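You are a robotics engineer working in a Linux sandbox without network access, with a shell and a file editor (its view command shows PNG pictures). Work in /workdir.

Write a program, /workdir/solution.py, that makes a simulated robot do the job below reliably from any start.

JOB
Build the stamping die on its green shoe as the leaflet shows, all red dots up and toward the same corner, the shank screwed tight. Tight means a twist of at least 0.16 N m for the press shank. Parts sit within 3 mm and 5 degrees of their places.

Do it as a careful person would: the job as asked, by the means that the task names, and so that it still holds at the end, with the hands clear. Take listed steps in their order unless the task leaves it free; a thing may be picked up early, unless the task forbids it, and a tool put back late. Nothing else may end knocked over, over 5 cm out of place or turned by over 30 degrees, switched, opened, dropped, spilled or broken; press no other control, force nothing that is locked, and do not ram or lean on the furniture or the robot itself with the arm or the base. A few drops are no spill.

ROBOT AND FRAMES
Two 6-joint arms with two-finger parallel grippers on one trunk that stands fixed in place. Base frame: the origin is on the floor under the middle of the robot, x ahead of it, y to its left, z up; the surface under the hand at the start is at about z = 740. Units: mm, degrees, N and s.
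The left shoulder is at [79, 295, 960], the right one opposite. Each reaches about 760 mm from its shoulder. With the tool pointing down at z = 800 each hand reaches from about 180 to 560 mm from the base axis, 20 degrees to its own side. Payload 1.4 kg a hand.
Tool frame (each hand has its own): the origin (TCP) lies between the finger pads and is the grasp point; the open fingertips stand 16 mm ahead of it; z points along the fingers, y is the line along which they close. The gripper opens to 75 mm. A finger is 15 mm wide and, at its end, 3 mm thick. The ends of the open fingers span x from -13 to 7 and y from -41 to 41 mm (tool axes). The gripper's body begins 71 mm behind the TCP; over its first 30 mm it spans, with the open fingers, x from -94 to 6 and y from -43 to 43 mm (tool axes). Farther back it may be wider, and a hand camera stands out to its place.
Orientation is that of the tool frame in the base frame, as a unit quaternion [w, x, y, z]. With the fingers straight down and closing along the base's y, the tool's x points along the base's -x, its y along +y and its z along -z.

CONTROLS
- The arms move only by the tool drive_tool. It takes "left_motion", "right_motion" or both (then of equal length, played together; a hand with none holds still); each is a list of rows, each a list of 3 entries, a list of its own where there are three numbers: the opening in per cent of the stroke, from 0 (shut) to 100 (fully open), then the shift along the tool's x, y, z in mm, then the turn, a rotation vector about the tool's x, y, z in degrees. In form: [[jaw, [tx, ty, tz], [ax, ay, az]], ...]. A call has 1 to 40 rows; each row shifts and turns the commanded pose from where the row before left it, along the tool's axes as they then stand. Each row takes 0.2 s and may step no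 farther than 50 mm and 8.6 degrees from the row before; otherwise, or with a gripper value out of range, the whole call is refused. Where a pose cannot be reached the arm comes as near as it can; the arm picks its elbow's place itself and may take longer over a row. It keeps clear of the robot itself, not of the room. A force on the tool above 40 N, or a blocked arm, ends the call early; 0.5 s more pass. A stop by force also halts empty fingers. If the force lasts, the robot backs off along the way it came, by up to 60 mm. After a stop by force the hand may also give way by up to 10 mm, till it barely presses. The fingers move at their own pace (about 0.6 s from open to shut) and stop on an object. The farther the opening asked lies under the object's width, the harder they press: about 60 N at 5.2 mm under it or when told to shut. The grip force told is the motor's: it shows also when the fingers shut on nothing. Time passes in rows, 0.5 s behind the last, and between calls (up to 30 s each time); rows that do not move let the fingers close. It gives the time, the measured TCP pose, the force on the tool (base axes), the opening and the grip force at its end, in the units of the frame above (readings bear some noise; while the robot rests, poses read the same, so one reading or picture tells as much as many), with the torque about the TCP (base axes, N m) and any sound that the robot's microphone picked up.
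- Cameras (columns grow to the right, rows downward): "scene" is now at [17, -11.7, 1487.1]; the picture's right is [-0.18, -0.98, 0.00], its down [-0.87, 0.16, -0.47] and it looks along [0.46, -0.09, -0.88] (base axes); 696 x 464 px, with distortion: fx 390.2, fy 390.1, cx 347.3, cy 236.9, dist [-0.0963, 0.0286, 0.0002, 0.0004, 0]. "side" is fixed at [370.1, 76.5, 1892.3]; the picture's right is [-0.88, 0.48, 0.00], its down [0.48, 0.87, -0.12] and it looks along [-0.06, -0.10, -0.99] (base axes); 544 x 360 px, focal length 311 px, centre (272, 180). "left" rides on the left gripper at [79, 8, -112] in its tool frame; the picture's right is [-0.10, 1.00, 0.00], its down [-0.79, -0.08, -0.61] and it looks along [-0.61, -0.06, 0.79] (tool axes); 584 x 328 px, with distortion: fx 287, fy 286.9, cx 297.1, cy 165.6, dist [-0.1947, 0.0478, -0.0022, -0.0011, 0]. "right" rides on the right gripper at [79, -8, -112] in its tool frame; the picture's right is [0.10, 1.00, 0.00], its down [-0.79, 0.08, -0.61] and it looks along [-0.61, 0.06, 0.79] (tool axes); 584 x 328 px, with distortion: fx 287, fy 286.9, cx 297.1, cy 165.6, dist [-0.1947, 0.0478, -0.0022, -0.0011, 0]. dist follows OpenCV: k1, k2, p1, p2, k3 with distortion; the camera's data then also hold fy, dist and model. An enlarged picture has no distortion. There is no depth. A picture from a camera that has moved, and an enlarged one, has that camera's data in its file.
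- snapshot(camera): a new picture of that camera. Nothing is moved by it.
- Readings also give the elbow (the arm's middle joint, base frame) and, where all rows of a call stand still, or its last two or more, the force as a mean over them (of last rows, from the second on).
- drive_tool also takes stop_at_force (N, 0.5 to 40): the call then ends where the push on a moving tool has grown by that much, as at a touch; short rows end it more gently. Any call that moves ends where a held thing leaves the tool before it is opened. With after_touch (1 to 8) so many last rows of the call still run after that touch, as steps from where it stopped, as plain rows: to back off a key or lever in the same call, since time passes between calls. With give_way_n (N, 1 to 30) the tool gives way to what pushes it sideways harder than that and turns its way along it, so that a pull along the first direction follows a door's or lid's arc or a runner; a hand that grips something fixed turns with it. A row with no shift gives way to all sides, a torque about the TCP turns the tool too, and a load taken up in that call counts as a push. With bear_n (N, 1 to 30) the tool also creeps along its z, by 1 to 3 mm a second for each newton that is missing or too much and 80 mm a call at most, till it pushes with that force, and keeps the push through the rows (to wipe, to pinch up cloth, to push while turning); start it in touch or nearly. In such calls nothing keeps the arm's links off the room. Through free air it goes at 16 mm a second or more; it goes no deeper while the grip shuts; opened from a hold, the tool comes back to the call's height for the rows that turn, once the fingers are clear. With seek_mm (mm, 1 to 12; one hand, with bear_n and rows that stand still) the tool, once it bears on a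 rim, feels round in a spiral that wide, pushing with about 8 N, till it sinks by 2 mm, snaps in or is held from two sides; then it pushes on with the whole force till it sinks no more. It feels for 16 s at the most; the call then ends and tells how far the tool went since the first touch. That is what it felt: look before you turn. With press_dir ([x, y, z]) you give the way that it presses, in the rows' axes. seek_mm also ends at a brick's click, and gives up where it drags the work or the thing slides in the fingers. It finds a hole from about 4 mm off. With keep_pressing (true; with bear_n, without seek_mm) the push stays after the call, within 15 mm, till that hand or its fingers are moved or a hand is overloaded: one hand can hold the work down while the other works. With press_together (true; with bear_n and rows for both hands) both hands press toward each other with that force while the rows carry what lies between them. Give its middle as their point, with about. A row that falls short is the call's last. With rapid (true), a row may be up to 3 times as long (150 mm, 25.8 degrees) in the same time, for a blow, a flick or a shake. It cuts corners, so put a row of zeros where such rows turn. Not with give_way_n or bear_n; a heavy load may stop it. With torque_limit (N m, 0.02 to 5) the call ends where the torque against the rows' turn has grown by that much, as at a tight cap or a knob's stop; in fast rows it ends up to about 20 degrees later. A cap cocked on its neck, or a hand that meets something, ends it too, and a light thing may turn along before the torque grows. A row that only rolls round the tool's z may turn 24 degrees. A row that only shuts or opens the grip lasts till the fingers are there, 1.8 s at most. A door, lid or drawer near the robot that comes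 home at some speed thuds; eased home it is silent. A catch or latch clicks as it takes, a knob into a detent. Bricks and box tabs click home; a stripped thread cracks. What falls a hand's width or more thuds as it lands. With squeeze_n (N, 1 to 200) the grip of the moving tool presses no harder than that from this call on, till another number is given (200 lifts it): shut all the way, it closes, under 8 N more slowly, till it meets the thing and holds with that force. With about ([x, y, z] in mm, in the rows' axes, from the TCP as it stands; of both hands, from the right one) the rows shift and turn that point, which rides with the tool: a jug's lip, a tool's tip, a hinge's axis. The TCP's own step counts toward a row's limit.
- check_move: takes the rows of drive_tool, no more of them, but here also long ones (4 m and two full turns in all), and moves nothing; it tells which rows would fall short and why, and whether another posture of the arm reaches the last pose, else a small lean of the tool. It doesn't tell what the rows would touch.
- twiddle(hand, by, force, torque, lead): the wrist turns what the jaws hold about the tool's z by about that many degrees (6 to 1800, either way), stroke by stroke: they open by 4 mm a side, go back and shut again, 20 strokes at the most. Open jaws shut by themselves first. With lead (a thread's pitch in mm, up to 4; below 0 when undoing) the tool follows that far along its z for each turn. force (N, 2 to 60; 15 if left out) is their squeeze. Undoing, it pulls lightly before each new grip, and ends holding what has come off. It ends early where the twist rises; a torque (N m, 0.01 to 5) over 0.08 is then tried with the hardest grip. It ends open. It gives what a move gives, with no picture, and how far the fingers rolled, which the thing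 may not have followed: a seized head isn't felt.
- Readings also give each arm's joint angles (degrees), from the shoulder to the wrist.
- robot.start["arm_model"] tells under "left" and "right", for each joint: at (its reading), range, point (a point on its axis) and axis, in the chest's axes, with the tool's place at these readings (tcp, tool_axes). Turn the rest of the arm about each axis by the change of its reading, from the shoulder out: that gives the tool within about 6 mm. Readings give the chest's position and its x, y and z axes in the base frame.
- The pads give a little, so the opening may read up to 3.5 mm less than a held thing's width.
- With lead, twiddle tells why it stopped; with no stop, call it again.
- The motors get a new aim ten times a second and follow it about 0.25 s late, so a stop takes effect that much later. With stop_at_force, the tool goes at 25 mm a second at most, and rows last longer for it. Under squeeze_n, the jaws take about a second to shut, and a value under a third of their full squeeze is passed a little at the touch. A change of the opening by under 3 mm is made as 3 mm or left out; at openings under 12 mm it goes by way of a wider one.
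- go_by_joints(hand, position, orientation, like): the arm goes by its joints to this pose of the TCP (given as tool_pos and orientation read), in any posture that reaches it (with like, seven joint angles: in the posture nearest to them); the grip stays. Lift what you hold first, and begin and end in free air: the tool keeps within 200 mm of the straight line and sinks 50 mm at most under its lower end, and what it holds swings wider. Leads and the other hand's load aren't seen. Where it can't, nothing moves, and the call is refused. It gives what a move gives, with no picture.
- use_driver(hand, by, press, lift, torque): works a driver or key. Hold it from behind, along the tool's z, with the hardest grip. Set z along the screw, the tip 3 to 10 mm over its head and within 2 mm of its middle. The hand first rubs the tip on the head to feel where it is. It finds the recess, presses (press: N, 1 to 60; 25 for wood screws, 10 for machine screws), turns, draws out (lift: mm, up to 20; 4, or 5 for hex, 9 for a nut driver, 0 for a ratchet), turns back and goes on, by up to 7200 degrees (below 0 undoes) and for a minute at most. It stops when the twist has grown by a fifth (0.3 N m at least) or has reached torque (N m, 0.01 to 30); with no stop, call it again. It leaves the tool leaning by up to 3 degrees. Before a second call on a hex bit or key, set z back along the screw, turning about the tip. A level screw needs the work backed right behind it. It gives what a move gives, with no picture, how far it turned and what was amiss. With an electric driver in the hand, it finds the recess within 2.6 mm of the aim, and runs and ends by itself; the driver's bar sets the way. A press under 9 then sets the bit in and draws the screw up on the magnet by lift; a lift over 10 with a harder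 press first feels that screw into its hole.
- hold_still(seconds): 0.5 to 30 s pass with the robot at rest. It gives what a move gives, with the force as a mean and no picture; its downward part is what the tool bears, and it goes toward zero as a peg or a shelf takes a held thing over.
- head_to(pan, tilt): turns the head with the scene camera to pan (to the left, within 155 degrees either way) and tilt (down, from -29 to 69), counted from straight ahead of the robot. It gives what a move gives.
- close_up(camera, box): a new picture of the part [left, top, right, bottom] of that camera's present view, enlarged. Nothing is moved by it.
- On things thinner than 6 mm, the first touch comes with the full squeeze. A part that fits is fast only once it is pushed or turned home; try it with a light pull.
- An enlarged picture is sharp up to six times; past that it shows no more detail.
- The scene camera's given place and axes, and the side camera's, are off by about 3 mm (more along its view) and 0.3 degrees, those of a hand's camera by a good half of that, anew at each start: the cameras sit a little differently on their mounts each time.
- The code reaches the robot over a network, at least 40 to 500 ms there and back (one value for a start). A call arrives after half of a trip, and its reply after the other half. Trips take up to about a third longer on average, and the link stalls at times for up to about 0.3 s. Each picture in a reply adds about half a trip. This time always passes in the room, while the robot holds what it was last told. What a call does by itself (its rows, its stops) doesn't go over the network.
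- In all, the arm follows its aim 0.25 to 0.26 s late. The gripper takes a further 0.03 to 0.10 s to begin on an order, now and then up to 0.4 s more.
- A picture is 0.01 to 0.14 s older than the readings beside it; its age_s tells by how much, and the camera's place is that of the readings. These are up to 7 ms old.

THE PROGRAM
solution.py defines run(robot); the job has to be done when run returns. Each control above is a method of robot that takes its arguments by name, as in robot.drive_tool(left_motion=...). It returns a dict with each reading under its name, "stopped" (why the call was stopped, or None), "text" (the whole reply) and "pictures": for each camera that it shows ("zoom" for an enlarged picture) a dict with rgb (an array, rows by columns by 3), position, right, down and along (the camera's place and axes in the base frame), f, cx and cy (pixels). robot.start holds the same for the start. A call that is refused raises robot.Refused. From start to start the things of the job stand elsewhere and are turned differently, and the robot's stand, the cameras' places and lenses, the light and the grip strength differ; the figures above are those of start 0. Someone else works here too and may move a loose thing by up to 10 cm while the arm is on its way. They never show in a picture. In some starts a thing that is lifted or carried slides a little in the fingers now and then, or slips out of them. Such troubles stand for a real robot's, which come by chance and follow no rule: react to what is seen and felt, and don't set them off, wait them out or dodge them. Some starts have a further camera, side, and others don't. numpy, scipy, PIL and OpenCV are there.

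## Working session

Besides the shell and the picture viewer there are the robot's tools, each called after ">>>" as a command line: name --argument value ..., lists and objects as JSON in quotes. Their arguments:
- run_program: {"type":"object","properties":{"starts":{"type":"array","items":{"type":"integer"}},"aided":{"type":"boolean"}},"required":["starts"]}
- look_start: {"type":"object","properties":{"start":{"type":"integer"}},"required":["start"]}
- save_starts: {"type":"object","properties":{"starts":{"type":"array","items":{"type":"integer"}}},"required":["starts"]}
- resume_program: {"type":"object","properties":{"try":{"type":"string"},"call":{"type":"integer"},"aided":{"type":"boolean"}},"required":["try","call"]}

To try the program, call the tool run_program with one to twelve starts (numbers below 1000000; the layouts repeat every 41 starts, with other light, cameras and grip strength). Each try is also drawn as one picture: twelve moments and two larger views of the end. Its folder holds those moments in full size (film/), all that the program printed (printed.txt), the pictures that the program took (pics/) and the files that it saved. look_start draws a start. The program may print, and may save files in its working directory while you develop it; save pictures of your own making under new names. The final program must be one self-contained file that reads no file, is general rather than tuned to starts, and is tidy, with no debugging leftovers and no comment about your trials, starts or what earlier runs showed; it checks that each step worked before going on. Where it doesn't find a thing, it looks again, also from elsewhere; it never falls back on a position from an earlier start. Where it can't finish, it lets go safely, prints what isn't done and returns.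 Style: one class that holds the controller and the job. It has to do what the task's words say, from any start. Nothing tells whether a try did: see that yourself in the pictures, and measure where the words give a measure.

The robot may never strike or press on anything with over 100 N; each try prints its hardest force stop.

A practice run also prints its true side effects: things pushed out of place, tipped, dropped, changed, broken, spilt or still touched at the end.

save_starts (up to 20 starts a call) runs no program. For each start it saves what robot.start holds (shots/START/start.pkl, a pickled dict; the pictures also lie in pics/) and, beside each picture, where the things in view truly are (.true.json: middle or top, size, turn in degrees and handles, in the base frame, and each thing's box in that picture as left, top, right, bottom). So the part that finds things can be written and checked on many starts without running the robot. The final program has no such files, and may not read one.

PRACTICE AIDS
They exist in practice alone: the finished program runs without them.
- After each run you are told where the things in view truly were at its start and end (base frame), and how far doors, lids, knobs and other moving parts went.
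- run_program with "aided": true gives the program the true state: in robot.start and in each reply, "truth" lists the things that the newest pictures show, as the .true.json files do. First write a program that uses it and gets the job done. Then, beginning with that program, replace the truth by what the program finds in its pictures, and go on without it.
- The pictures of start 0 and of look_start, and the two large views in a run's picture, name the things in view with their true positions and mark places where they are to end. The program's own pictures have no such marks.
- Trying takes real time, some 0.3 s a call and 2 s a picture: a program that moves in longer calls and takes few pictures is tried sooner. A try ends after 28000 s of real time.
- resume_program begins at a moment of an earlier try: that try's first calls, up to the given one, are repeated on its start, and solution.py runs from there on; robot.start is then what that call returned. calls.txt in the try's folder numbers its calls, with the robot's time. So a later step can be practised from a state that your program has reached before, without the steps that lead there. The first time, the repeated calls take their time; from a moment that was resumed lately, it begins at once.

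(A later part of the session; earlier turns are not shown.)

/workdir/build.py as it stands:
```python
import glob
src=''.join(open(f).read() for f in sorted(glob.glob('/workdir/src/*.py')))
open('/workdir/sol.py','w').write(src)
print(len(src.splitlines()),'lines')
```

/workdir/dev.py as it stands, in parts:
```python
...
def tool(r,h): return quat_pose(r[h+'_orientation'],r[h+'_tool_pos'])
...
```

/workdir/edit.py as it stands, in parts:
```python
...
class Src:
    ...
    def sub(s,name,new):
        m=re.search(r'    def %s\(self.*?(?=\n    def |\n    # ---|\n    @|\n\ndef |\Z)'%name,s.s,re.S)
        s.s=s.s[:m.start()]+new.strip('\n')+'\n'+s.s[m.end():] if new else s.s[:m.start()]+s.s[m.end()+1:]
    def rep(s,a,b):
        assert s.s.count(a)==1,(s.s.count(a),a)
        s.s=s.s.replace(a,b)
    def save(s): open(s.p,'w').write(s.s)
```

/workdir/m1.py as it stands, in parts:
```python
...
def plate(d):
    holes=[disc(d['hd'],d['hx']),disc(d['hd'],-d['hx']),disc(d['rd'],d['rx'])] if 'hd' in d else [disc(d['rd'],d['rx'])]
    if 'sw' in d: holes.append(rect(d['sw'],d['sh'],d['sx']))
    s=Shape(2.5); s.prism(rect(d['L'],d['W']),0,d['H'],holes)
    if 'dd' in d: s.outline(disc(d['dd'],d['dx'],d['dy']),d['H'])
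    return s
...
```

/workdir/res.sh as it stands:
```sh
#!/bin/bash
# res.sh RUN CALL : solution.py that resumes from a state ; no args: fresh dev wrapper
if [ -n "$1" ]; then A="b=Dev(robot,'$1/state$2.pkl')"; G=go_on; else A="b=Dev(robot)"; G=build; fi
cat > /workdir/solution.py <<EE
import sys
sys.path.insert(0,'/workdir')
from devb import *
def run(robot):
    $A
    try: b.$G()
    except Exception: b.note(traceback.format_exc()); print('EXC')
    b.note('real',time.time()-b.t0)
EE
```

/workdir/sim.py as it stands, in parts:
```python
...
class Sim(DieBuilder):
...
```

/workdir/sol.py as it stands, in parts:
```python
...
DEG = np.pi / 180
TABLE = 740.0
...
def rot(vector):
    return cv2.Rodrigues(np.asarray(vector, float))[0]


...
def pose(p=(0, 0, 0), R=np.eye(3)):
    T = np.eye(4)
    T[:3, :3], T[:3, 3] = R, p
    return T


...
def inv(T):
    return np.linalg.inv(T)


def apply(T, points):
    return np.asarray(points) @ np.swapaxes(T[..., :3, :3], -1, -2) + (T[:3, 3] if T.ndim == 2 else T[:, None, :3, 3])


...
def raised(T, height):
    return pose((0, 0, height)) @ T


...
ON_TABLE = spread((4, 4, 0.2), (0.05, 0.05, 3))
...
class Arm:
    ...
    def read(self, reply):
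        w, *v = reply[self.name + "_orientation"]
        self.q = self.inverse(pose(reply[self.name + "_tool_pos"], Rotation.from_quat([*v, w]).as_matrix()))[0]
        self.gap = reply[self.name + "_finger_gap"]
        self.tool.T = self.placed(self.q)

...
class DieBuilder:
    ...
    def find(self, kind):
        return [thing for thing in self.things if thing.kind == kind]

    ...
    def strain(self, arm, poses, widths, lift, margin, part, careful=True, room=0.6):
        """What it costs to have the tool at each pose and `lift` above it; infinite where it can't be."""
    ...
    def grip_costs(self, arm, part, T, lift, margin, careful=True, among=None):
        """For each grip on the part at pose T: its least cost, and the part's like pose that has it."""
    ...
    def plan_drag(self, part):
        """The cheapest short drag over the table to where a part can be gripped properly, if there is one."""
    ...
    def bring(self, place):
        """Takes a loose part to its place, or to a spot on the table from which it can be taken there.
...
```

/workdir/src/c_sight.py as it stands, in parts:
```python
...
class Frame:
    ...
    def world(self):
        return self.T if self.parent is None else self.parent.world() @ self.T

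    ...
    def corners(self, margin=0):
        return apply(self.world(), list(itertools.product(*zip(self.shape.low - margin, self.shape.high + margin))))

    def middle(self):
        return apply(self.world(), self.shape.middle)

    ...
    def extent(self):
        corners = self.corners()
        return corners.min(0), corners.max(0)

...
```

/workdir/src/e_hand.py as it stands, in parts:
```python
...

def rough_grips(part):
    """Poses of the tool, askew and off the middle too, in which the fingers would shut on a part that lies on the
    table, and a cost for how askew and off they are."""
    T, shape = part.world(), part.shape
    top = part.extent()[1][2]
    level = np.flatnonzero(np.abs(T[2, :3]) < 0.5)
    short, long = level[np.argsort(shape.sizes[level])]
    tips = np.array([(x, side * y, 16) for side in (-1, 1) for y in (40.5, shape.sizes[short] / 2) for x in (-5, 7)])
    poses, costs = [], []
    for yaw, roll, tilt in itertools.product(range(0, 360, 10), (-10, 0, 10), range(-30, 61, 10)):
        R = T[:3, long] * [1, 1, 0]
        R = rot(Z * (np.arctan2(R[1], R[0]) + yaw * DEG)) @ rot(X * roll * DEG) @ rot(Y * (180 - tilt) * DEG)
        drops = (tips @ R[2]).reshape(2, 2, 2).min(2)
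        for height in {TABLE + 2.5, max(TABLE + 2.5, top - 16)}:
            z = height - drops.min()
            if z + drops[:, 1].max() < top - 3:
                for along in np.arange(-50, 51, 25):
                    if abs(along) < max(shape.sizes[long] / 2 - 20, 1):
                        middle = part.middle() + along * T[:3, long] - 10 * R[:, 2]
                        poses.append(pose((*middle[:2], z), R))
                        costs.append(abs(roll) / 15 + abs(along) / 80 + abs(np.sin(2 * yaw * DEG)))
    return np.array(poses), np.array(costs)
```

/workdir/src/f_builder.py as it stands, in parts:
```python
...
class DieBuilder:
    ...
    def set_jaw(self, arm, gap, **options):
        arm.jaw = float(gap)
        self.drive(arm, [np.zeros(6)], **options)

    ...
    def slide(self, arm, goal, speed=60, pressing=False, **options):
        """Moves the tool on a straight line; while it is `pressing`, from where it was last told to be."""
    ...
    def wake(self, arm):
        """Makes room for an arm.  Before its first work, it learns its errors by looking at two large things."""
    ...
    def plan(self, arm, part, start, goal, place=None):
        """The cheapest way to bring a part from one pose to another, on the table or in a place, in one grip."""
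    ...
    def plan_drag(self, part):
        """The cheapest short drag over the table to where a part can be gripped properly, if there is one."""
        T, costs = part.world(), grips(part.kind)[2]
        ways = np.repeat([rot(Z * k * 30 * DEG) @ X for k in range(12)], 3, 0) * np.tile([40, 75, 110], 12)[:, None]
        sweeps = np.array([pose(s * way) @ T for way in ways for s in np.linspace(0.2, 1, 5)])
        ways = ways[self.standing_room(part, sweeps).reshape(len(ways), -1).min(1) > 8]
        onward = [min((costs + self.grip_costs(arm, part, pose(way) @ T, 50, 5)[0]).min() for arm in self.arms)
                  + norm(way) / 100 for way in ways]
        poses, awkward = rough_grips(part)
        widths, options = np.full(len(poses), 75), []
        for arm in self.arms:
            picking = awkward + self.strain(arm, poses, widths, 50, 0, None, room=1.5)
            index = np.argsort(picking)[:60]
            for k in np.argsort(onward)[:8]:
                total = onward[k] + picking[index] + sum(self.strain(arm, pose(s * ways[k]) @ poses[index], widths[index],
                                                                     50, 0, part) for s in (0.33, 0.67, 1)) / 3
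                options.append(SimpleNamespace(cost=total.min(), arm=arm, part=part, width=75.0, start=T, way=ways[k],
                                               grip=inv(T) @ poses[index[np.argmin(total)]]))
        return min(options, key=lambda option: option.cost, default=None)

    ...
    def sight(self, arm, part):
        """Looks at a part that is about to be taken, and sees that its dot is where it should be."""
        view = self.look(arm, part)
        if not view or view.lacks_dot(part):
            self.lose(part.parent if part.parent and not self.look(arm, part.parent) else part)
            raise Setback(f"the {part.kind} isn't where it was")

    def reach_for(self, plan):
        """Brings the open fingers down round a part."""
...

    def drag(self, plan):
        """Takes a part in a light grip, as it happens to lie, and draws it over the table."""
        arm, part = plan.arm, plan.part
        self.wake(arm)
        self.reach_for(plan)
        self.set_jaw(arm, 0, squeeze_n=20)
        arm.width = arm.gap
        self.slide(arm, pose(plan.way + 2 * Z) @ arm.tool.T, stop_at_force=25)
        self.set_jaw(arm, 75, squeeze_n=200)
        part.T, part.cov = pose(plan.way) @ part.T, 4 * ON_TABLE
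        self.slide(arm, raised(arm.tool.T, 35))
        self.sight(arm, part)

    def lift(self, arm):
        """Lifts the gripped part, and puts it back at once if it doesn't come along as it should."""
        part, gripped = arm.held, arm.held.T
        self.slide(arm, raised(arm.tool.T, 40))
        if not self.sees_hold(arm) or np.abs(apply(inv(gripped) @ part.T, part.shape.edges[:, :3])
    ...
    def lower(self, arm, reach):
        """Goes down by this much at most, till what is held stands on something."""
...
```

```bash
cd /workdir && sleep 200; cat sim0.txt; cat sim.py | head -80
```

```text
0.0 0.8 0.5 R1>0.7 0.3 0.3 2.3 0.3 0.3 L1>0.6 1.3 0.7 2.3 3.5/45 | 1.4/180 (1.4 ) 0.3 16s
1.0 R1>0.9 1.0 1.2 0.3 0.9 R3>1.7 1.4/30 5.4/52 L2>1.0 1.4 1.6 D3>1.8/30 R4>3.5/45 | 2.5/135 (2.5 ) 0.7 13s
2.0 0.7 0.5 0.5 0.3 0.3 FAIL[stripper [226. 124.] goal 7]99.0 0.3 0.3 L1>0.6 1.3 3.4/30 0.3 R5>3.5/52 | 1.4/180 (1.4 ) 0.3 23s
3.0 0.7 0.5 0.8 0.3 0.3 1.3 0.3 2.1/38 0.6 1.3 0.7 L1>0.3 R4>3.3/60 | 1.4/180 (1.4 ) 0.3 9s
4.0 0.7 0.6 0.5 0.3 0.6 1.3 0.3 0.3 0.6 2.0 R6>0.7 1.6/30 R4>3.3/60 | 1.4/180 (1.4 ) 0.3 8s
5.0 0.7 0.5 1.1 0.9 1.4/30 1.3 0.3 0.3 0.6 3.0/30 0.7 3.3/45 3.3/60 | 1.4/180 (1.4 ) 0.3 17s
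6.0 0.7 0.5 2.4 0.3 0.3 1.3 0.3 0.9 1.5 1.3 1.4 0.3 4.4/52 | 1.4/180 (1.4 ) 0.3 9s
7.0 0.9 0.6 R2>0.9 0.3 0.3 L2>1.3 0.3 0.3 0.9 1.3 0.7 0.6 R4>3.3/60 | 1.4/180 (1.4 ) 0.3 20s
8.0 1.0 0.8 0.5 0.3 0.3 1.5 0.3 0.3 L1>0.6 1.3 1.1 L1>0.3 R4>3.5/52 | 1.4/180 (1.4 ) 0.3 13s
9.0 0.7 0.5 0.5 0.3 0.3 1.7 0.3 0.3 L1>0.6 1.3 0.9 L2>0.3 3.7/52 | 1.4/180 (1.4 ) 0.3 14s
10.0 0.7 0.6 1.0 0.3 0.3 2.0 0.3 0.3 1.6 1.3 0.7 L1>0.3 3.4/60 | 1.4/180 (1.4 ) 0.3 14s
11.0 1.1 0.5 1.7/30 0.6 1.2 2.5 0.4 0.3 L1>0.6 3.0/30 0.9 D4>2.3/38 R7>3.3/60 | 1.4/180 (1.4 ) 0.4 11s
12.0 0.7 0.7 1.0 0.3 0.3 L2>1.3 0.3 2.2/38 L1>0.6 1.3 0.7 L3>0.5 R6>3.4/60 | 1.4/180 (1.4 ) 0.3 10s
13.0 1.6 0.6 0.5 0.3 0.3 L2>1.3 0.3 2.1 L3>2.1 1.3 3.6/38 2.1/38 4.8/60 | 1.4/180 (1.4 ) 0.3 13s
14.0 0.7 0.8 R2>0.8 1.2 0.3 1.5 3.9/38 0.4 L2>0.9 1.3 R4>0.7 L2>0.4 3.3/60 | 1.4/180 (1.4 ) 0.4 25s
15.0 0.7 0.6 0.8 0.3 0.9 1.3 0.3 0.3 0.6 2.4 2.0 0.5 R4>3.3/60 | 1.4/180 (1.4 ) 0.3 13s
16.0 0.9 0.6 3.5/30 0.5 0.3 3.0 0.9 0.7 L2>1.0 2.0 1.7 L1>0.8 D4>4.4/52 | 2.7/120 (2.7 ) 1.0 10s
17.0 0.7 0.5 0.5 0.3 0.3 R3>1.3 0.3 0.4 0.7 1.3 0.9 3.7/38 D3>4.5/52 | 1.4/180 (1.4 ) 0.4 13s
18.0 L1>0.7 0.5 0.5 0.3 0.3 L2>1.3 0.3 0.3 R1>0.6 1.3 1.6 1.1 3.6/60 | 1.4/180 (1.4 ) 0.3 15s
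19.0 0.7 L1>0.5 L2>0.5 1.1 1.4/30 R2>1.3 0.3 0.4 L1>0.6 3.0/30 2.5/30 3.9/52 3.3/60 | 1.4/180 (1.4 ) 0.3 19s
import sys,time,json,glob
from devb import *
LEAF={10:(744,-99,2),18:(748,-178,-6),3:(660,-255,1),13:(660,-36,0),1:(776,0,-11),2:(651,-168,1),4:(796,-281,-6),11:(830,-135,-6),12:(765,-55,-1),14:(641,-195,-11),16:(795,-59,2),7:(700,-156,4),0:(671,-254,1)}
class R: Refused=KeyError
START=pickle.load(open('shots/0/start.pkl','rb'))
class Sim(DieBuilder):
    def __init__(b,n,seed):
        r=R(); r.start=START; super().__init__(r); seen={}; rng=np.random.default_rng([n,seed]); b.out=[]
        for f in sorted(glob.glob(f'shots/{n}/pics/*.true.json')):
            for t in json.load(open(f))['things']: seen[(t['name'],tuple(t['centre']))]=t
        L=[t for t in seen.values() if t['name']!='leaflet']
        for t in L:
            k=KIND[t['name']]
            if k in('pillar','round punch'): continue
            f=[m for m in b.missing if m.kind==k][0]; f.T=true_pose(t)
            if k=='shank': f.T=pose((*t['centre'][:2],0),rot(Z*rng.uniform(0,7)))@f.shape.resting(WAYS[k][0])
            b.regain(f)
        for f in [m for m in b.missing if m.kind=='block']: f.T=pose((543,-574,740),rot(Z*-92*DEG)); b.regain(f)
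        for f in [m for m in b.missing if m.kind=='rest']: f.T=pose((380,-560,740)); b.regain(f)
        lf=b.missing[0]; x,y,a=LEAF.get(n,(790,-150,0)); lf.T=pose((x,y,0),rot(Z*a*DEG))@lf.shape.resting(WAYS['leaflet'][0]); b.regain(lf)
        b.ground=[np.array([(120,-760),(120,400),(800,400),(800,-760)])]
        if seed:
            for f in b.things:
                if f.parent is None and f.kind not in('leaflet','block','rest'):
                    for _ in range(60):
                        c=f.middle(); d=rng.uniform(-45,45,3)*[1,1,0]*(0.5 if f.kind=='shoe' else 1)
                        T=pose(d)@turn(Z,rng.uniform(0,7) if f.kind in('shoe','insert','guide','spring','shank','square punch') else rng.normal(0,0.3)+np.pi*rng.integers(2),c)@f.T
                        p=c+d
                        if b.standing_room(f,T[None])[0]>24 and apply(T,f.shape.edges[:,:3])[:,0].min()>160 and min(norm(p[:2]-a.base[:2]) for a in b.arms)<705: f.T=T; break
        b.ground=[t.corners()[:,:2] for t in b.things if t.kind!='leaflet']
        for a in b.arms: a.errors=np.r_[rng.normal(0,[.7,1,.8,2.2,1.5,2])*DEG,np.zeros(6),rng.normal(0,[10,3,5]),np.zeros(3)]
    def note(b,*w): b.last=w
    def pick(b,plan): b.p=plan
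    def lift(b,arm): pass
    approach=enter=lambda *a:0
    def tilt(b,T): return np.degrees(np.arccos(-(T@b.p.grip)[2,2]))
    def set_down(b,arm,goal):
        b.out[-1]+=f'{arm.name[0].upper()}{b.p.cost:.0f}>'; p=b.p.part; p.T,p.parent,p.seat,p.place=goal,None,None,None
    def drag(b,plan): b.out[-1]+=f'D{plan.cost:.0f}>'; plan.part.T=pose(plan.way)@plan.part.T
    def push_home(b,arm,place):
        p=b.p.part; root=place.root(); p.place=place; p.put(root,inv(root.T)@place.world(),ON_TABLE); place.taken=True; p.built_in=root is b.shoe
        b.out[-1]+=f'{b.p.cost:.1f}'+(f'/{b.tilt(b.p.goal):.0f}' if b.tilt(b.p.goal)>25 else '')
    def run(b):
        for place in b.places[:-1]+[b.stand]:
            b.out.append('')
            try:
                if not any(b.bring(place) for _ in range(5)): raise Setback()
            except Setback:
                p=[p for p in b.find(place.kind) if not p.built_in][0]
                g=np.isfinite(b.grip_costs(b.right,p,place.world(),place.depth+15,3)[0]).sum()
                b.out[-1]+=f'FAIL[{place.kind} {p.middle()[:2].round()} goal {g}]'
                b.p=SimpleNamespace(part=p,cost=99,grip=pose(R=rot(Y*np.pi)),goal=np.eye(4)); b.push_home(0,place)
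        p=b.plan_stroke(b.places[-1],False); b.out.append(f'| {p.cost:.1f}/{p.sweep/DEG:.0f}'+(' FAIL' if p.cost>99 else ''))
        if p.cost<99:
            b.p=p; b.places[-1].T=inv(b.places[-1].parent.world())@p.goal; b.out.append('('); b.push_home(0,b.places[-1])
            t=b.places[-2]; pl=b.places[-1].parent; p=b.plan(b.right,pl,pl.world(),t.world(),t); b.out.append(f') {p.cost:.1f}'+(' FAIL' if p.cost>99 else ''))
        return ' '.join(b.out)
def one(a):
    t=time.time()
    try: b=Sim(*a); r=b.run()
    except Exception: r=traceback.format_exc()[-400:]
    return f'{a[0]}.{a[1]} {r} {time.time()-t:.0f}s'
if __name__=='__main__':
    import multiprocessing as mp
    for r in mp.Pool(2).imap(one,[(n,int(s)) for s in sys.argv[1:] for n in range(20)]): print(r,flush=True)
```

```bash
cd /workdir && cat pl.py; cat > q9.py <<'EE'
from sim import *
b=Sim(2,0)
for place in b.places[:5]:
    b.out.append('')
    for _ in range(5):
        if b.bring(place): break
for t in b.things: print(t.kind,t.middle().round(),np.degrees(np.arctan2(t.world()[1,0],t.world()[0,0])).round())
p=b.find('stripper')[0]
for arm in b.arms:
    for careful in (False,True):
        c=b.grip_costs(arm,p,p.world(),50,5,careful)[0]
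        print(arm.name,careful,np.isfinite(c).sum(),c.min())
d=b.plan_drag(p); print(d and d.cost)
EE
OMP_NUM_THREADS=1 python3 q9.py
```

```text
import sys,time
from devb import *
def load(run,n):
    b=Dev.__new__(Dev); restore(b,f'{run}/state{n}.pkl'); b.note=lambda *a:0
    return b
def diag(b,place):
    goal=place.world()
    for part in [p for p in b.find(place.kind) if not p.built_in]:
        print(part.kind,part.middle(),'z axis',part.world()[:3,2],'x',part.world()[:3,0])
        for arm in b.arms:
            a=b.grip_costs(arm,part,part.world(),50,5,False)[0]; c=b.grip_costs(arm,part,part.world(),50,5)[0]
            print(' ',arm.name,'grips',len(a),'reach',np.isfinite(a).sum(),round(a.min(),1),'clear',np.isfinite(c).sum(),round(c.min(),1), 'errs',(arm.errors[:6]/DEG).round(1),arm.errors[12:15].round())
        a=b.grip_costs(b.right,part,goal,place.depth+15,3,False)[0]; c=b.grip_costs(b.right,part,goal,place.depth+15,3)[0]
        print('  goal reach',np.isfinite(a).sum(),round(a.min(),1),'clear',np.isfinite(c).sum(),round(c.min(),1))
        t=time.time(); sp=b.free_spots(part); print('  spots',len(sp),time.time()-t)
if __name__=='__main__':
    for run,n in [('026_start54',239),('026_start42',373),('026_start43',145),('026_start45',321),('026_start45',425),('026_start52',392),('026_start53',475),('026_start55',173),('026_start57',411)]:
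        b=load(run,n); place=[p for p in b.places if not p.taken][0]
        if place.kind=='shank': place=b.stand
        print('==',run,n,place.kind); diag(b,place)
shoe [ 283. -262.  756.] -3.0
insert [ 283. -262.  764.] -3.0
guide [ 281. -291.  771.] -3.0
spring [ 419. -252.  756.] 98.0
guide [ 285. -233.  771.] 177.0
spring [ 272. -590.  756.] 138.0
stripper [226. 124. 744.] -86.0
punch plate [348. 217. 746.] -79.0
square punch [ 541. -627.  770.] -87.0
top plate [305. -92. 749.] 29.0
shank [ 577. -455.  754.] 105.0
rest [ 330. -540.  745.] -90.0
block [ 409. -468.  755.] -88.0
pillar [ 225. -259.  802.] 72.0
pillar [ 341. -265.  802.] -3.0
round punch [ 410. -493.  776.] -88.0
leaflet [ 651. -168.  868.] 1.0
right False 99 0.0
right True 0 inf
left False 190 0.0
left True 0 inf
inf
```

View /workdir/shots/2/pics/000_scene.png

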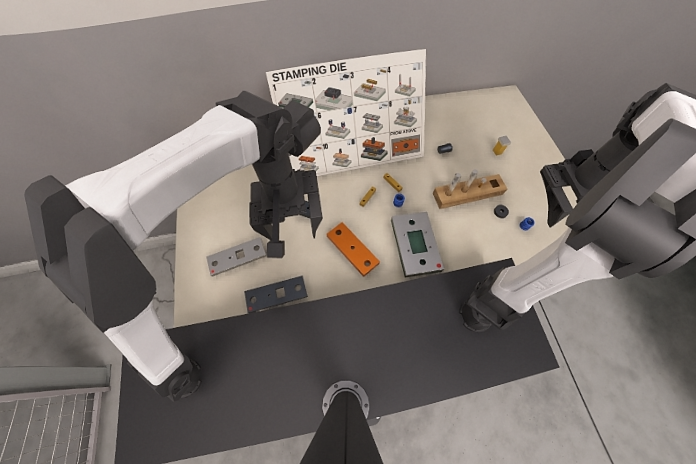

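```bash
cd /workdir && cat > q9.py <<'EE'
from sim import *
rows=[]
for n in range(20):
    b=Sim(n,0)
    for t in b.things:
        if t.parent is None and t.kind!='leaflet':
            P=apply(t.world(),t.shape.edges[:,:3])
            rows.append((P[:,0].min().round(),n,t.kind,t.middle()[:2].round(),np.degrees(np.arctan2(t.world()[1,0],t.world()[0,0])).round()))
for r in sorted(rows,key=lambda r:r[0])[:32]: print(*r)
EE
OMP_NUM_THREADS=1 python3 q9.py
```

```text
162.0 13 stripper [229. 289.] -125.0
168.0 13 spring [ 180. -254.] -78.0
169.0 13 punch plate [222.  68.] 69.0
170.0 14 shoe [ 264. -346.] -12.0
173.0 14 punch plate [225. 161.] -110.0
174.0 13 insert [ 206. -158.] -64.0
176.0 6 guide [194. -46.] 70.0
178.0 14 shank [ 199. -497.] -27.0
179.0 14 guide [214. -15.] -168.0
184.0 7 guide [218. -76.] -177.0
193.0 2 stripper [226. 124.] -86.0
195.0 2 shoe [ 283. -262.] -3.0
198.0 6 square punch [ 217. -527.] 153.0
205.0 7 stripper [247. 102.] 101.0
206.0 8 insert [239.  -4.] 60.0
210.0 7 insert [ 246. -172.] 166.0
212.0 8 stripper [288. 133.] 139.0
213.0 9 stripper [259. 181.] 104.0
215.0 5 guide [ 235. -292.] 66.0
215.0 9 shank [ 231. -259.] -11.0
216.0 0 shoe [306. -85.] 54.0
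218.0 0 guide [252.  52.] 18.0
221.0 14 stripper [297. -75.] 0.0
222.0 17 guide [ 257. -289.] 173.0
223.0 3 stripper [269. -49.] 104.0
225.0 2 top plate [305. -92.] 29.0
225.0 3 guide [ 254. -204.] -46.0
225.0 10 insert [ 259. -221.] -174.0
225.0 15 punch plate [292. -86.] -55.0
228.0 9 insert [ 262. -112.] 7.0
228.0 15 spring [ 240. -568.] 123.0
229.0 0 stripper [265. 204.] 96.0
```

```bash
cd /workdir && cat edit.py && cat > tmp_a.py <<'EE'
from edit import Src
s=Src('src/e_hand.py')
t=open('src/e_hand.py').read()
i=t.index('def rough_grips')
t=t[:i]+'''def rough_grips(part):
    """Poses of the tool from which the open fingers can drag a part that lies on the table: shut on it, askew and off
    the middle too, or pressed on its top if it is a plate.  With each, a cost for how poor it is and whether it presses."""
    T, shape = part.world(), part.shape
    top = part.extent()[1][2]
    level = np.flatnonzero(np.abs(T[2, :3]) < 0.5)
    short, long = level[np.argsort(shape.sizes[level])]
    tips = np.array([(x, side * y, 16) for side in (-1, 1) for y in (40.5, shape.sizes[short] / 2) for x in (-5, 7)])
    found = []
    for yaw, roll, tilt in itertools.product(range(0, 360, 10), (-10, 0, 10), range(-30, 61, 10)):
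        R = rot(Z * (np.arctan2(T[1, long], T[0, long]) + yaw * DEG)) @ rot(X * roll * DEG) @ rot(Y * (180 - tilt) * DEG)
        drops = (tips @ R[2]).reshape(2, 2, 2).min(2)
        if shape.sizes[long] > 100 and abs(yaw % 180 - 90) <= 20 and not roll and abs(tilt) <= 30:
            found.append((pose((*(part.middle() - 16 * R[:, 2])[:2], top + 3 - drops.min()), R), 1.0, True))
        for height, along in itertools.product({TABLE + 2.5, max(TABLE + 2.5, top - 16)}, range(-50, 51, 25)):
            z = height - drops.min()
            if z + drops[:, 1].max() < top - 3 and abs(along) < max(shape.sizes[long] / 2 - 20, 1):
                middle = part.middle() + along * T[:3, long] - 10 * R[:, 2]
                cost = abs(roll) / 15 + abs(along) / 80 + abs(np.sin(2 * yaw * DEG))
                found.append((pose((*middle[:2], z), R), cost, False))
    return [np.array(column) for column in zip(*found)]
'''
open('src/e_hand.py','w').write(t)
s=Src('src/f_builder.py')
s.rep("poses, awkward = rough_grips(part)","poses, awkward, presses = rough_grips(part)")
s.rep("""                options.append(SimpleNamespace(cost=total.min(), arm=arm, part=part, width=75.0, start=T, way=ways[k],
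                                               grip=inv(T) @ poses[index[np.argmin(total)]]))""","""                best = index[np.argmin(total)]
                options.append(SimpleNamespace(cost=total.min(), arm=arm, part=part, width=75.0, start=T, way=ways[k],
                                               grip=inv(T) @ poses[best], presses=presses[best]))""")
s.sub('drag','''    def drag(self, plan):
        """Takes a part in a light grip, as it happens to lie, or under the fingertips, and draws it over the table."""
        arm, part = plan.arm, plan.part
        self.wake(arm)
        self.reach_for(plan)
        if plan.presses:
            self.lower(arm, 12)
            self.slide(arm, pose(plan.way - 6 * Z) @ arm.tool.T, pressing=True, stop_at_force=25)
        else:
            self.set_jaw(arm, 0, squeeze_n=20)
            arm.width = arm.gap
            self.slide(arm, pose(plan.way + 2 * Z) @ arm.tool.T, stop_at_force=25)
            self.set_jaw(arm, 75, squeeze_n=200)
        part.T, part.cov = pose(plan.way) @ part.T, 4 * ON_TABLE
        self.slide(arm, raised(arm.tool.T, 35))
        self.sight(arm, part)
''')
s.save()
EE
python3 tmp_a.py && python3 build.py && cat > q9.py <<'EE'
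from sim import *
import multiprocessing as mp
def one2(a):
    x,yaw,y=a
    b=Sim(2,0); 
    for t in b.things:
        if t.kind in('punch plate','top plate'): t.T=pose((300,0,0))@t.T
    p=b.find('stripper')[0]; p.T=pose((x,y,740),rot(Z*yaw*DEG))
    pl=b.places[5]; b.out=['']
    try: any(b.bring(pl) for _ in range(5))
    except Setback as e: b.out.append('FAIL')
    return a,b.out
for r in mp.Pool(2).imap(one2,[(x,yaw,y) for x,yaw in((190,90),(205,88),(226,-86),(205,80),(212,105),(225,60)) for y in (280,124,-40,-450)]): print(r,flush=True)
EE
OMP_NUM_THREADS=1 python3 q9.py
```

```text
import re
class Src:
    def __init__(s,p): s.p=p; s.s=open(p).read()
    def sub(s,name,new):
        m=re.search(r'    def %s\(self.*?(?=\n    def |\n    # ---|\n    @|\n\ndef |\Z)'%name,s.s,re.S)
        s.s=s.s[:m.start()]+new.strip('\n')+'\n'+s.s[m.end():] if new else s.s[:m.start()]+s.s[m.end()+1:]
    def rep(s,a,b):
        assert s.s.count(a)==1,(s.s.count(a),a)
        s.s=s.s.replace(a,b)
    def save(s): open(s.p,'w').write(s.s)
1935 lines
((190, 90, 280), ['', 'FAIL'])
((190, 90, 124), ['D4>1.2'])
((190, 90, -40), ['D4>1.0'])
((190, 90, -450), ['R2>1.0'])
((205, 88, 280), ['', 'FAIL'])
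((205, 88, 124), ['D3>1.0'])
((205, 88, -40), ['D3>1.0'])
((205, 88, -450), ['R2>1.0'])
((226, -86, 280), ['', 'FAIL'])
((226, -86, 124), ['D3>R2>1.0'])
((226, -86, -40), ['D3>R2>1.0'])
((226, -86, -450), ['1.0'])
((205, 80, 280), ['', 'FAIL'])
((205, 80, 124), ['D3>1.2'])
((205, 80, -40), ['D3>1.0'])
((205, 80, -450), ['R2>1.0'])
((212, 105, 280), ['', 'FAIL'])
((212, 105, 124), ['D3>1.2'])
((212, 105, -40), ['D3>1.0'])
((212, 105, -450), ['R2>1.0'])
((225, 60, 280), ['L3>1.0'])
((225, 60, 124), ['L4>1.0'])
((225, 60, -40), ['1.5'])
((225, 60, -450), ['1.9'])
```

```bash
cd /workdir && cat > q9.py <<'EE'
from sim import *
import multiprocessing as mp
def one2(a):
    x,yaw,y=a
    b=Sim(2,0); 
    for t in b.things:
        if t.kind in('punch plate','top plate'): t.T=pose((300,0,0))@t.T
        if t.kind=='shoe' and y<0: t.T=pose((60,200,0))@t.T
    p=b.find('stripper')[0]; p.T=pose((x,y,740),rot(Z*yaw*DEG))
    b.ground=[t.corners()[:,:2] for t in b.things if t.kind!='leaflet']
    pl=b.places[5]; b.out=['']
    try: any(b.bring(pl) for _ in range(5))
    except Setback as e:
        b.out.append('FAIL')
        poses,aw,pr=rough_grips(p)
        for arm in b.arms: b.out.append([np.isfinite(b.strain(arm,poses,np.full(len(poses),75),50,0,None,c,room=1.5)).sum() for c in (False,True)])
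    return a,b.out
for r in mp.Pool(2).imap(one2,[(x,yaw,y) for x,yaw in((190,90),(205,88),(226,-86),(205,80),(212,105)) for y in (280,220,-300)]): print(r,flush=True)
EE
OMP_NUM_THREADS=1 python3 q9.py
```

```text
((190, 90, 280), ['', 'FAIL', [np.int64(247), np.int64(0)], [np.int64(782), np.int64(0)]])
((190, 90, 220), ['', 'FAIL', [np.int64(554), np.int64(0)], [np.int64(869), np.int64(0)]])
((190, 90, -300), ['D4>1.0'])
((205, 88, 280), ['D3>L2>1.0'])
((205, 88, 220), ['D3>L2>1.0'])
((205, 88, -300), ['D3>1.0'])
((226, -86, 280), ['D3>L2>1.0'])
((226, -86, 220), ['D3>L2>1.0'])
((226, -86, -300), ['D3>1.0'])
((205, 80, 280), ['D3>L2>1.0'])
((205, 80, 220), ['D3>L2>1.0'])
((205, 80, -300), ['D3>1.0'])
((212, 105, 280), ['D3>L2>1.0'])
((212, 105, 220), ['D3>L2>1.0'])
((212, 105, -300), ['D3>R2>1.2'])
```

```bash
cd /workdir && cat > tmp_a.py <<'EE'
from edit import Src
s=Src('src/e_hand.py')
s.rep("""            found.append((pose((*(part.middle() - 16 * R[:, 2])[:2], top + 3 - drops.min()), R), 1.0, True))
""","""            for aside in (-17, 0, 17):
                middle = part.middle() + aside * T[:3, short] - 16 * R[:, 2]
                found.append((pose((*middle[:2], top + 3 - drops.min()), R), 1 + abs(aside) / 40, True))
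""")
s.save()
EE
python3 tmp_a.py && python3 build.py && ./res.sh
```

```text
1937 lines
```

>>> run_program --starts '[43,55,53,95,88,89,84,49]'

```text
start 43: the program ran to its end; ended at 818 s after 563 calls; force stops 0; side effects: none; picture: runs/033_start43/film.png
truly, at the start (base frame, mm): die shoe middle [283.0, -262.0, 756.0], turned -3.0 degrees; die insert middle [455.0, 19.0, 750.0], turned 57.0 degrees; guide pillar middle [406.0, -393.0, 802.0], turned -88.0 degrees; strip guide middle [456.0, -170.0, 747.0], turned -47.0 degrees; die spring middle [420.0, -252.0, 756.0], turned 98.0 degrees; guide pillar middle [408.0, -443.0, 802.0], turned -88.0 degrees; strip guide middle [489.0, -255.0, 747.0], turned -153.0 degrees; die spring middle [273.0, -590.0, 756.0], turned 138.0 degrees; stripper plate middle [226.0, 124.0, 744.0], turned -86.0 degrees; punch plate middle [348.0, 217.0, 746.0], turned -79.0 degrees; round punch middle [410.0, -493.0, 775.0], turned -88.0 degrees; square punch middle [541.0, -627.0, 769.0], turned -87.0 degrees; top plate middle [305.0, -91.0, 749.0], turned 29.0 degrees; press shank middle [578.0, -454.0, 753.0], turned 38.0 degrees; shank rest middle [330.0, -540.0, 745.0], turned -90.0 degrees; tool block middle [409.0, -468.0, 755.0], turned -88.0 degrees
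truly, at the end (base frame, mm): die shoe middle [283.0, -262.0, 756.0], turned -3.0 degrees; die insert middle [283.0, -262.0, 764.0], turned -3.0 degrees; guide pillar middle [340.0, -264.0, 802.0], turned -2.0 degrees; strip guide middle [285.0, -233.0, 771.0], turned -3.0 degrees; die spring middle [340.0, -264.0, 802.0], turned 96.0 degrees; guide pillar middle [224.0, -257.0, 802.0], turned 74.0 degrees; strip guide middle [281.0, -290.0, 771.0], turned 177.0 degrees; die spring middle [225.0, -256.0, 802.0], turned -151.0 degrees; stripper plate middle [283.0, -261.0, 782.0], turned -4.0 degrees; punch plate middle [282.0, -260.0, 824.0], turned -4.0 degrees; round punch middle [266.0, -259.0, 811.0], turned 100.0 degrees; square punch middle [294.0, -261.0, 810.0], turned -4.0 degrees; top plate middle [282.0, -259.0, 839.0], turned -4.0 degrees; press shank middle [282.0, -259.0, 865.0], turned 81.0 degrees; shank rest middle [330.0, -538.0, 745.0], turned -90.0 degrees; tool block middle [409.0, -468.0, 755.0], turned -88.0 degrees
Setback: the arm can't get there.
Setback: the stripper isn't where it was.
The die is built.

start 55: the program ran to its end; ended at 1210 s after 676 calls; force stops 0; side effects: none; picture: runs/033_start55/film.png
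truly, at the start (base frame, mm): die shoe middle [264.0, -346.0, 756.0], turned -12.0 degrees; die insert middle [334.0, -187.0, 750.0], turned -162.0 degrees; guide pillar middle [430.0, -414.0, 802.0], turned -93.0 degrees; strip guide middle [461.0, -176.0, 747.0], turned -15.0 degrees; die spring middle [549.0, -496.0, 756.0], turned -13.0 degrees; guide pillar middle [428.0, -464.0, 802.0], turned -93.0 degrees; strip guide middle [214.0, -15.0, 747.0], turned -168.0 degrees; die spring middle [288.0, -572.0, 756.0], turned 43.0 degrees; stripper plate middle [297.0, -75.0, 744.0], turned 0.0 degrees; punch plate middle [225.0, 161.0, 746.0], turned -110.0 degrees; round punch middle [425.0, -514.0, 775.0], turned -93.0 degrees; square punch middle [624.0, -547.0, 769.0], turned -161.0 degrees; top plate middle [597.0, 137.0, 749.0], turned -49.0 degrees; press shank middle [199.0, -497.0, 753.0], turned 130.0 degrees; shank rest middle [330.0, -490.0, 745.0], turned -90.0 degrees; tool block middle [427.0, -489.0, 755.0], turned -93.0 degrees
truly, at the end (base frame, mm): die shoe middle [264.0, -346.0, 756.0], turned -12.0 degrees; die insert middle [264.0, -345.0, 764.0], turned -12.0 degrees; guide pillar middle [321.0, -358.0, 802.0], turned -12.0 degrees; strip guide middle [257.0, -374.0, 771.0], turned -12.0 degrees; die spring middle [321.0, -358.0, 802.0], turned 31.0 degrees; guide pillar middle [207.0, -333.0, 802.0], turned -81.0 degrees; strip guide middle [269.0, -317.0, 771.0], turned -11.0 degrees; die spring middle [207.0, -333.0, 802.0], turned 121.0 degrees; stripper plate middle [264.0, -346.0, 782.0], turned -12.0 degrees; punch plate middle [264.0, -346.0, 824.0], turned -13.0 degrees; round punch middle [248.0, -342.0, 810.0], turned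 -74.0 degrees; square punch middle [276.0, -348.0, 810.0], turned 167.0 degrees; top plate middle [264.0, -346.0, 839.0], turned -13.0 degrees; press shank middle [264.0, -346.0, 865.0], turned 5.0 degrees; shank rest middle [331.0, -490.0, 745.0], turned -90.0 degrees; tool block middle [421.0, -487.0, 755.0], turned -93.0 degrees
Setback: the guide isn't where it was.
Setback: the spring slid in the fingers.
Setback: the square punch doesn't go down.
Setback: the top plate slipped out of the fingers.
The die is built.

start 53: the program ran to its end; ended at 846 s after 602 calls; force stops 0; side effects: none; picture: runs/033_start53/film.png
truly, at the start (base frame, mm): die shoe middle [404.0, -183.0, 756.0], turned -123.0 degrees; die insert middle [378.0, -21.0, 750.0], turned -32.0 degrees; guide pillar middle [538.0, -304.0, 802.0], turned -88.0 degrees; strip guide middle [544.0, -214.0, 747.0], turned 24.0 degrees; die spring middle [665.0, -389.0, 756.0], turned 72.0 degrees; guide pillar middle [540.0, -354.0, 802.0], turned -88.0 degrees; strip guide middle [468.0, -18.0, 747.0], turned -23.0 degrees; die spring middle [311.0, -470.0, 756.0], turned 102.0 degrees; stripper plate middle [373.0, 232.0, 744.0], turned 52.0 degrees; punch plate middle [530.0, 166.0, 746.0], turned -92.0 degrees; round punch middle [541.0, -404.0, 775.0], turned -88.0 degrees; square punch middle [428.0, -343.0, 769.0], turned -144.0 degrees; top plate middle [581.0, -81.0, 749.0], turned 115.0 degrees; press shank middle [607.0, -547.0, 753.0], turned -31.0 degrees; shank rest middle [430.0, -490.0, 745.0], turned -90.0 degrees; tool block middle [540.0, -379.0, 755.0], turned -88.0 degrees
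truly, at the end (base frame, mm): die shoe middle [404.0, -183.0, 756.0], turned -124.0 degrees; die insert middle [404.0, -183.0, 764.0], turned -123.0 degrees; guide pillar middle [437.0, -135.0, 802.0], turned 88.0 degrees; strip guide middle [380.0, -166.0, 771.0], turned -123.0 degrees; die spring middle [371.0, -230.0, 802.0], turned 23.0 degrees; guide pillar middle [371.0, -230.0, 802.0], turned 135.0 degrees; strip guide middle [429.0, -198.0, 771.0], turned -123.0 degrees; die spring middle [437.0, -135.0, 802.0], turned 26.0 degrees; stripper plate middle [404.0, -182.0, 782.0], turned -124.0 degrees; punch plate middle [404.0, -183.0, 824.0], turned -125.0 degrees; round punch middle [413.0, -170.0, 810.0], turned 130.0 degrees; square punch middle [397.0, -192.0, 810.0], turned -125.0 degrees; top plate middle [404.0, -182.0, 839.0], turned 55.0 degrees; press shank middle [404.0, -182.0, 865.0], turned -130.0 degrees; shank rest middle [432.0, -492.0, 745.0], turned -90.0 degrees
The die is built.

start 95: the program ran to its end; ended at 939 s after 632 calls; force stops 0; side effects: none; picture: runs/033_start95/film.png
truly, at the start (base frame, mm): die shoe middle [451.0, -103.0, 756.0], turned -122.0 degrees; die insert middle [206.0, -158.0, 750.0], turned -64.0 degrees; guide pillar middle [469.0, -249.0, 802.0], turned -96.0 degrees; strip guide middle [324.0, -203.0, 747.0], turned 62.0 degrees; die spring middle [290.0, -109.0, 756.0], turned -108.0 degrees; guide pillar middle [464.0, -299.0, 802.0], turned -96.0 degrees; strip guide middle [347.0, 46.0, 747.0], turned -92.0 degrees; die spring middle [180.0, -254.0, 756.0], turned -78.0 degrees; stripper plate middle [229.0, 289.0, 744.0], turned -125.0 degrees; punch plate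 middle [222.0, 68.0, 746.0], turned 69.0 degrees; round punch middle [459.0, -349.0, 775.0], turned -96.0 degrees; square punch middle [642.0, -316.0, 769.0], turned 42.0 degrees; top plate middle [446.0, 143.0, 749.0], turned -88.0 degrees; press shank middle [533.0, -497.0, 753.0], turned -74.0 degrees; tool block middle [462.0, -324.0, 755.0], turned -96.0 degrees; shank rest middle [330.0, -390.0, 745.0], turned -90.0 degrees
truly, at the end (base frame, mm): die shoe middle [451.0, -103.0, 756.0], turned -122.0 degrees; die insert middle [451.0, -102.0, 764.0], turned -122.0 degrees; guide pillar middle [421.0, -151.0, 802.0], turned -82.0 degrees; strip guide middle [475.0, -118.0, 771.0], turned 58.0 degrees; die spring middle [483.0, -54.0, 802.0], turned 24.0 degrees; guide pillar middle [484.0, -53.0, 802.0], turned -68.0 degrees; strip guide middle [427.0, -87.0, 771.0], turned 58.0 degrees; die spring middle [420.0, -151.0, 802.0], turned 25.0 degrees; stripper plate middle [452.0, -102.0, 782.0], turned -123.0 degrees; punch plate middle [452.0, -102.0, 824.0], turned -123.0 degrees; round punch middle [461.0, -88.0, 810.0], turned -138.0 degrees; square punch middle [446.0, -112.0, 810.0], turned 57.0 degrees; top plate middle [453.0, -101.0, 839.0], turned -123.0 degrees; press shank middle [453.0, -101.0, 865.0], turned -146.0 degrees; shank rest middle [329.0, -392.0, 745.0], turned -90.0 degrees
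The die is built.

start 88: the program ran to its end; ended at 803 s after 506 calls; force stops 0; side effects: none; picture: runs/033_start88/film.png
truly, at the start (base frame, mm): die shoe middle [429.0, -268.0, 756.0], turned 171.0 degrees; die insert middle [265.0, -420.0, 750.0], turned -165.0 degrees; guide pillar middle [425.0, -482.0, 802.0], turned -92.0 degrees; strip guide middle [282.0, -186.0, 747.0], turned 176.0 degrees; die spring middle [257.0, -244.0, 756.0], turned 101.0 degrees; guide pillar middle [424.0, -532.0, 802.0], turned -92.0 degrees; strip guide middle [194.0, -46.0, 747.0], turned 70.0 degrees; die spring middle [560.0, -559.0, 756.0], turned -74.0 degrees; stripper plate middle [266.0, 57.0, 744.0], turned -92.0 degrees; punch plate middle [405.0, 158.0, 746.0], turned -131.0 degrees; round punch middle [423.0, -582.0, 775.0], turned -92.0 degrees; square punch middle [217.0, -527.0, 769.0], turned 153.0 degrees; top plate middle [481.0, -82.0, 749.0], turned 65.0 degrees; press shank middle [424.0, -397.0, 753.0], turned 40.0 degrees; leaflet middle [704.0, -279.0, 873.0], turned -91.0 degrees; tool block middle [423.0, -557.0, 755.0], turned -92.0 degrees
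truly, at the end (base frame, mm): die shoe middle [429.0, -268.0, 756.0], turned 171.0 degrees; die insert middle [430.0, -268.0, 764.0], turned 171.0 degrees; guide pillar middle [487.0, -278.0, 802.0], turned -158.0 degrees; strip guide middle [433.0, -240.0, 771.0], turned 171.0 degrees; die spring middle [486.0, -278.0, 802.0], turned -45.0 degrees; guide pillar middle [372.0, -258.0, 802.0], turned -100.0 degrees; strip guide middle [425.0, -297.0, 771.0], turned -9.0 degrees; die spring middle [372.0, -258.0, 802.0], turned -131.0 degrees; stripper plate middle [429.0, -268.0, 782.0], turned 170.0 degrees; punch plate middle [430.0, -267.0, 824.0], turned 170.0 degrees; round punch middle [445.0, -271.0, 810.0], turned -70.0 degrees; square punch middle [418.0, -266.0, 810.0], turned 169.0 degrees; top plate middle [430.0, -268.0, 839.0], turned -11.0 degrees; press shank middle [430.0, -268.0, 865.0], turned -105.0 degrees; shank rest middle [330.0, -591.0, 745.0], turned -90.0 degrees; tool block middle [423.0, -557.0, 755.0], turned -92.0 degrees
The die is built.

start 89: the program ran to its end; ended at 882 s after 528 calls; force stops 0; side effects: none; picture: runs/033_start89/film.png
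truly, at the start (base frame, mm): die shoe middle [353.0, -205.0, 756.0], turned -87.0 degrees; die insert middle [246.0, -172.0, 750.0], turned 166.0 degrees; guide pillar middle [495.0, -390.0, 802.0], turned -92.0 degrees; strip guide middle [450.0, -130.0, 747.0], turned -64.0 degrees; die spring middle [340.0, -643.0, 756.0], turned -123.0 degrees; guide pillar middle [494.0, -440.0, 802.0], turned -92.0 degrees; strip guide middle [218.0, -76.0, 747.0], turned -177.0 degrees; die spring middle [380.0, -329.0, 756.0], turned -9.0 degrees; stripper plate middle [247.0, 102.0, 744.0], turned 101.0 degrees; punch plate middle [361.0, 111.0, 746.0], turned -89.0 degrees; round punch middle [492.0, -490.0, 775.0], turned -92.0 degrees; square punch middle [502.0, -239.0, 769.0], turned -53.0 degrees; top plate middle [472.0, 17.0, 749.0], turned -105.0 degrees; press shank middle [317.0, -352.0, 753.0], turned -84.0 degrees; tool block middle [493.0, -465.0, 755.0], turned -92.0 degrees; shank rest middle [330.0, -540.0, 745.0], turned -90.0 degrees
truly, at the end (base frame, mm): die shoe middle [353.0, -205.0, 756.0], turned -87.0 degrees; die insert middle [353.0, -205.0, 764.0], turned -87.0 degrees; guide pillar middle [351.0, -147.0, 802.0], turned -132.0 degrees; strip guide middle [324.0, -206.0, 771.0], turned -88.0 degrees; die spring middle [355.0, -262.0, 802.0], turned 149.0 degrees; guide pillar middle [355.0, -262.0, 802.0], turned -90.0 degrees; strip guide middle [381.0, -204.0, 771.0], turned -88.0 degrees; die spring middle [351.0, -146.0, 802.0], turned -81.0 degrees; stripper plate middle [353.0, -205.0, 782.0], turned -88.0 degrees; punch plate middle [353.0, -204.0, 824.0], turned -89.0 degrees; round punch middle [353.0, -188.0, 810.0], turned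 -119.0 degrees; square punch middle [354.0, -217.0, 810.0], turned -88.0 degrees; top plate middle [353.0, -204.0, 839.0], turned -88.0 degrees; press shank middle [353.0, -204.0, 865.0], turned -49.0 degrees; shank rest middle [332.0, -540.0, 745.0], turned -90.0 degrees
Setback: the top plate isn't where it was.
The die is built.

start 84: the program ran to its end; ended at 1186 s after 642 calls; force stops 0; side effects: none; picture: runs/033_start84/film.png
truly, at the start (base frame, mm): die shoe middle [283.0, -262.0, 756.0], turned -3.0 degrees; die insert middle [455.0, 19.0, 750.0], turned 57.0 degrees; guide pillar middle [406.0, -393.0, 802.0], turned -88.0 degrees; strip guide middle [456.0, -170.0, 747.0], turned -47.0 degrees; die spring middle [420.0, -252.0, 756.0], turned 98.0 degrees; guide pillar middle [408.0, -443.0, 802.0], turned -88.0 degrees; strip guide middle [489.0, -255.0, 747.0], turned -153.0 degrees; die spring middle [273.0, -590.0, 756.0], turned 138.0 degrees; stripper plate middle [226.0, 124.0, 744.0], turned -86.0 degrees; punch plate middle [348.0, 217.0, 746.0], turned -79.0 degrees; round punch middle [410.0, -493.0, 775.0], turned -88.0 degrees; square punch middle [541.0, -627.0, 769.0], turned -87.0 degrees; top plate middle [305.0, -91.0, 749.0], turned 29.0 degrees; press shank middle [578.0, -454.0, 753.0], turned 38.0 degrees; shank rest middle [330.0, -540.0, 745.0], turned -90.0 degrees; tool block middle [409.0, -468.0, 755.0], turned -88.0 degrees
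truly, at the end (base frame, mm): die shoe middle [283.0, -262.0, 756.0], turned -3.0 degrees; die insert middle [283.0, -262.0, 764.0], turned -3.0 degrees; guide pillar middle [340.0, -266.0, 802.0], turned 120.0 degrees; strip guide middle [284.0, -233.0, 771.0], turned -3.0 degrees; die spring middle [339.0, -266.0, 802.0], turned 94.0 degrees; guide pillar middle [224.0, -258.0, 802.0], turned 75.0 degrees; strip guide middle [281.0, -290.0, 771.0], turned 177.0 degrees; die spring middle [224.0, -258.0, 802.0], turned -169.0 degrees; stripper plate middle [282.0, -262.0, 782.0], turned -4.0 degrees; punch plate middle [281.0, -262.0, 824.0], turned -4.0 degrees; round punch middle [265.0, -261.0, 811.0], turned 86.0 degrees; square punch middle [294.0, -263.0, 810.0], turned -4.0 degrees; top plate middle [281.0, -262.0, 839.0], turned -4.0 degrees; press shank middle [281.0, -262.0, 865.0], turned 97.0 degrees; shank rest middle [331.0, -541.0, 745.0], turned -90.0 degrees; tool block middle [409.0, -468.0, 755.0], turned -88.0 degrees
Setback: the guide slipped out of the fingers.
Setback: the arm can't get there.
Setback: the arm can't get there.
Setback: the stripper isn't where it was.
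Setback: the spring slipped out of the fingers.
The die is built.

start 49: the program ran to its end; ended at 759 s after 537 calls; force stops 0; side effects: none; picture: runs/033_start49/film.png
truly, at the start (base frame, mm): die shoe middle [428.0, -135.0, 756.0], turned -42.0 degrees; die insert middle [239.0, -4.0, 750.0], turned 60.0 degrees; guide pillar middle [460.0, -371.0, 802.0], turned -89.0 degrees; strip guide middle [259.0, -165.0, 747.0], turned -88.0 degrees; die spring middle [342.0, -260.0, 756.0], turned -86.0 degrees; guide pillar middle [461.0, -421.0, 802.0], turned -89.0 degrees; strip guide middle [267.0, -255.0, 747.0], turned -89.0 degrees; die spring middle [393.0, -420.0, 756.0], turned 154.0 degrees; stripper plate middle [288.0, 133.0, 744.0], turned 139.0 degrees; punch plate middle [410.0, 150.0, 746.0], turned -90.0 degrees; round punch middle [462.0, -471.0, 775.0], turned -89.0 degrees; square punch middle [547.0, -455.0, 769.0], turned 1.0 degrees; top plate middle [539.0, 184.0, 749.0], turned -70.0 degrees; press shank middle [579.0, -225.0, 753.0], turned 129.0 degrees; tool block middle [461.0, -446.0, 755.0], turned -89.0 degrees; shank rest middle [380.0, -490.0, 745.0], turned -90.0 degrees
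truly, at the end (base frame, mm): die shoe middle [428.0, -135.0, 756.0], turned -42.0 degrees; die insert middle [428.0, -135.0, 764.0], turned -43.0 degrees; guide pillar middle [470.0, -174.0, 802.0], turned -42.0 degrees; strip guide middle [447.0, -114.0, 771.0], turned -43.0 degrees; die spring middle [470.0, -174.0, 802.0], turned -129.0 degrees; guide pillar middle [385.0, -95.0, 802.0], turned -43.0 degrees; strip guide middle [408.0, -157.0, 771.0], turned -42.0 degrees; die spring middle [386.0, -95.0, 802.0], turned 110.0 degrees; stripper plate middle [428.0, -135.0, 782.0], turned -43.0 degrees; punch plate middle [427.0, -134.0, 824.0], turned -43.0 degrees; square punch middle [436.0, -142.0, 810.0], turned -43.0 degrees; top plate middle [428.0, -134.0, 839.0], turned -43.0 degrees; press shank middle [428.0, -134.0, 865.0], turned -7.0 degrees; shank rest middle [381.0, -492.0, 745.0], turned -90.0 degrees; tool block middle [461.0, -446.0, 755.0], turned -89.0 degrees
Setback: the stripper isn't where it was.
The die is built.
```

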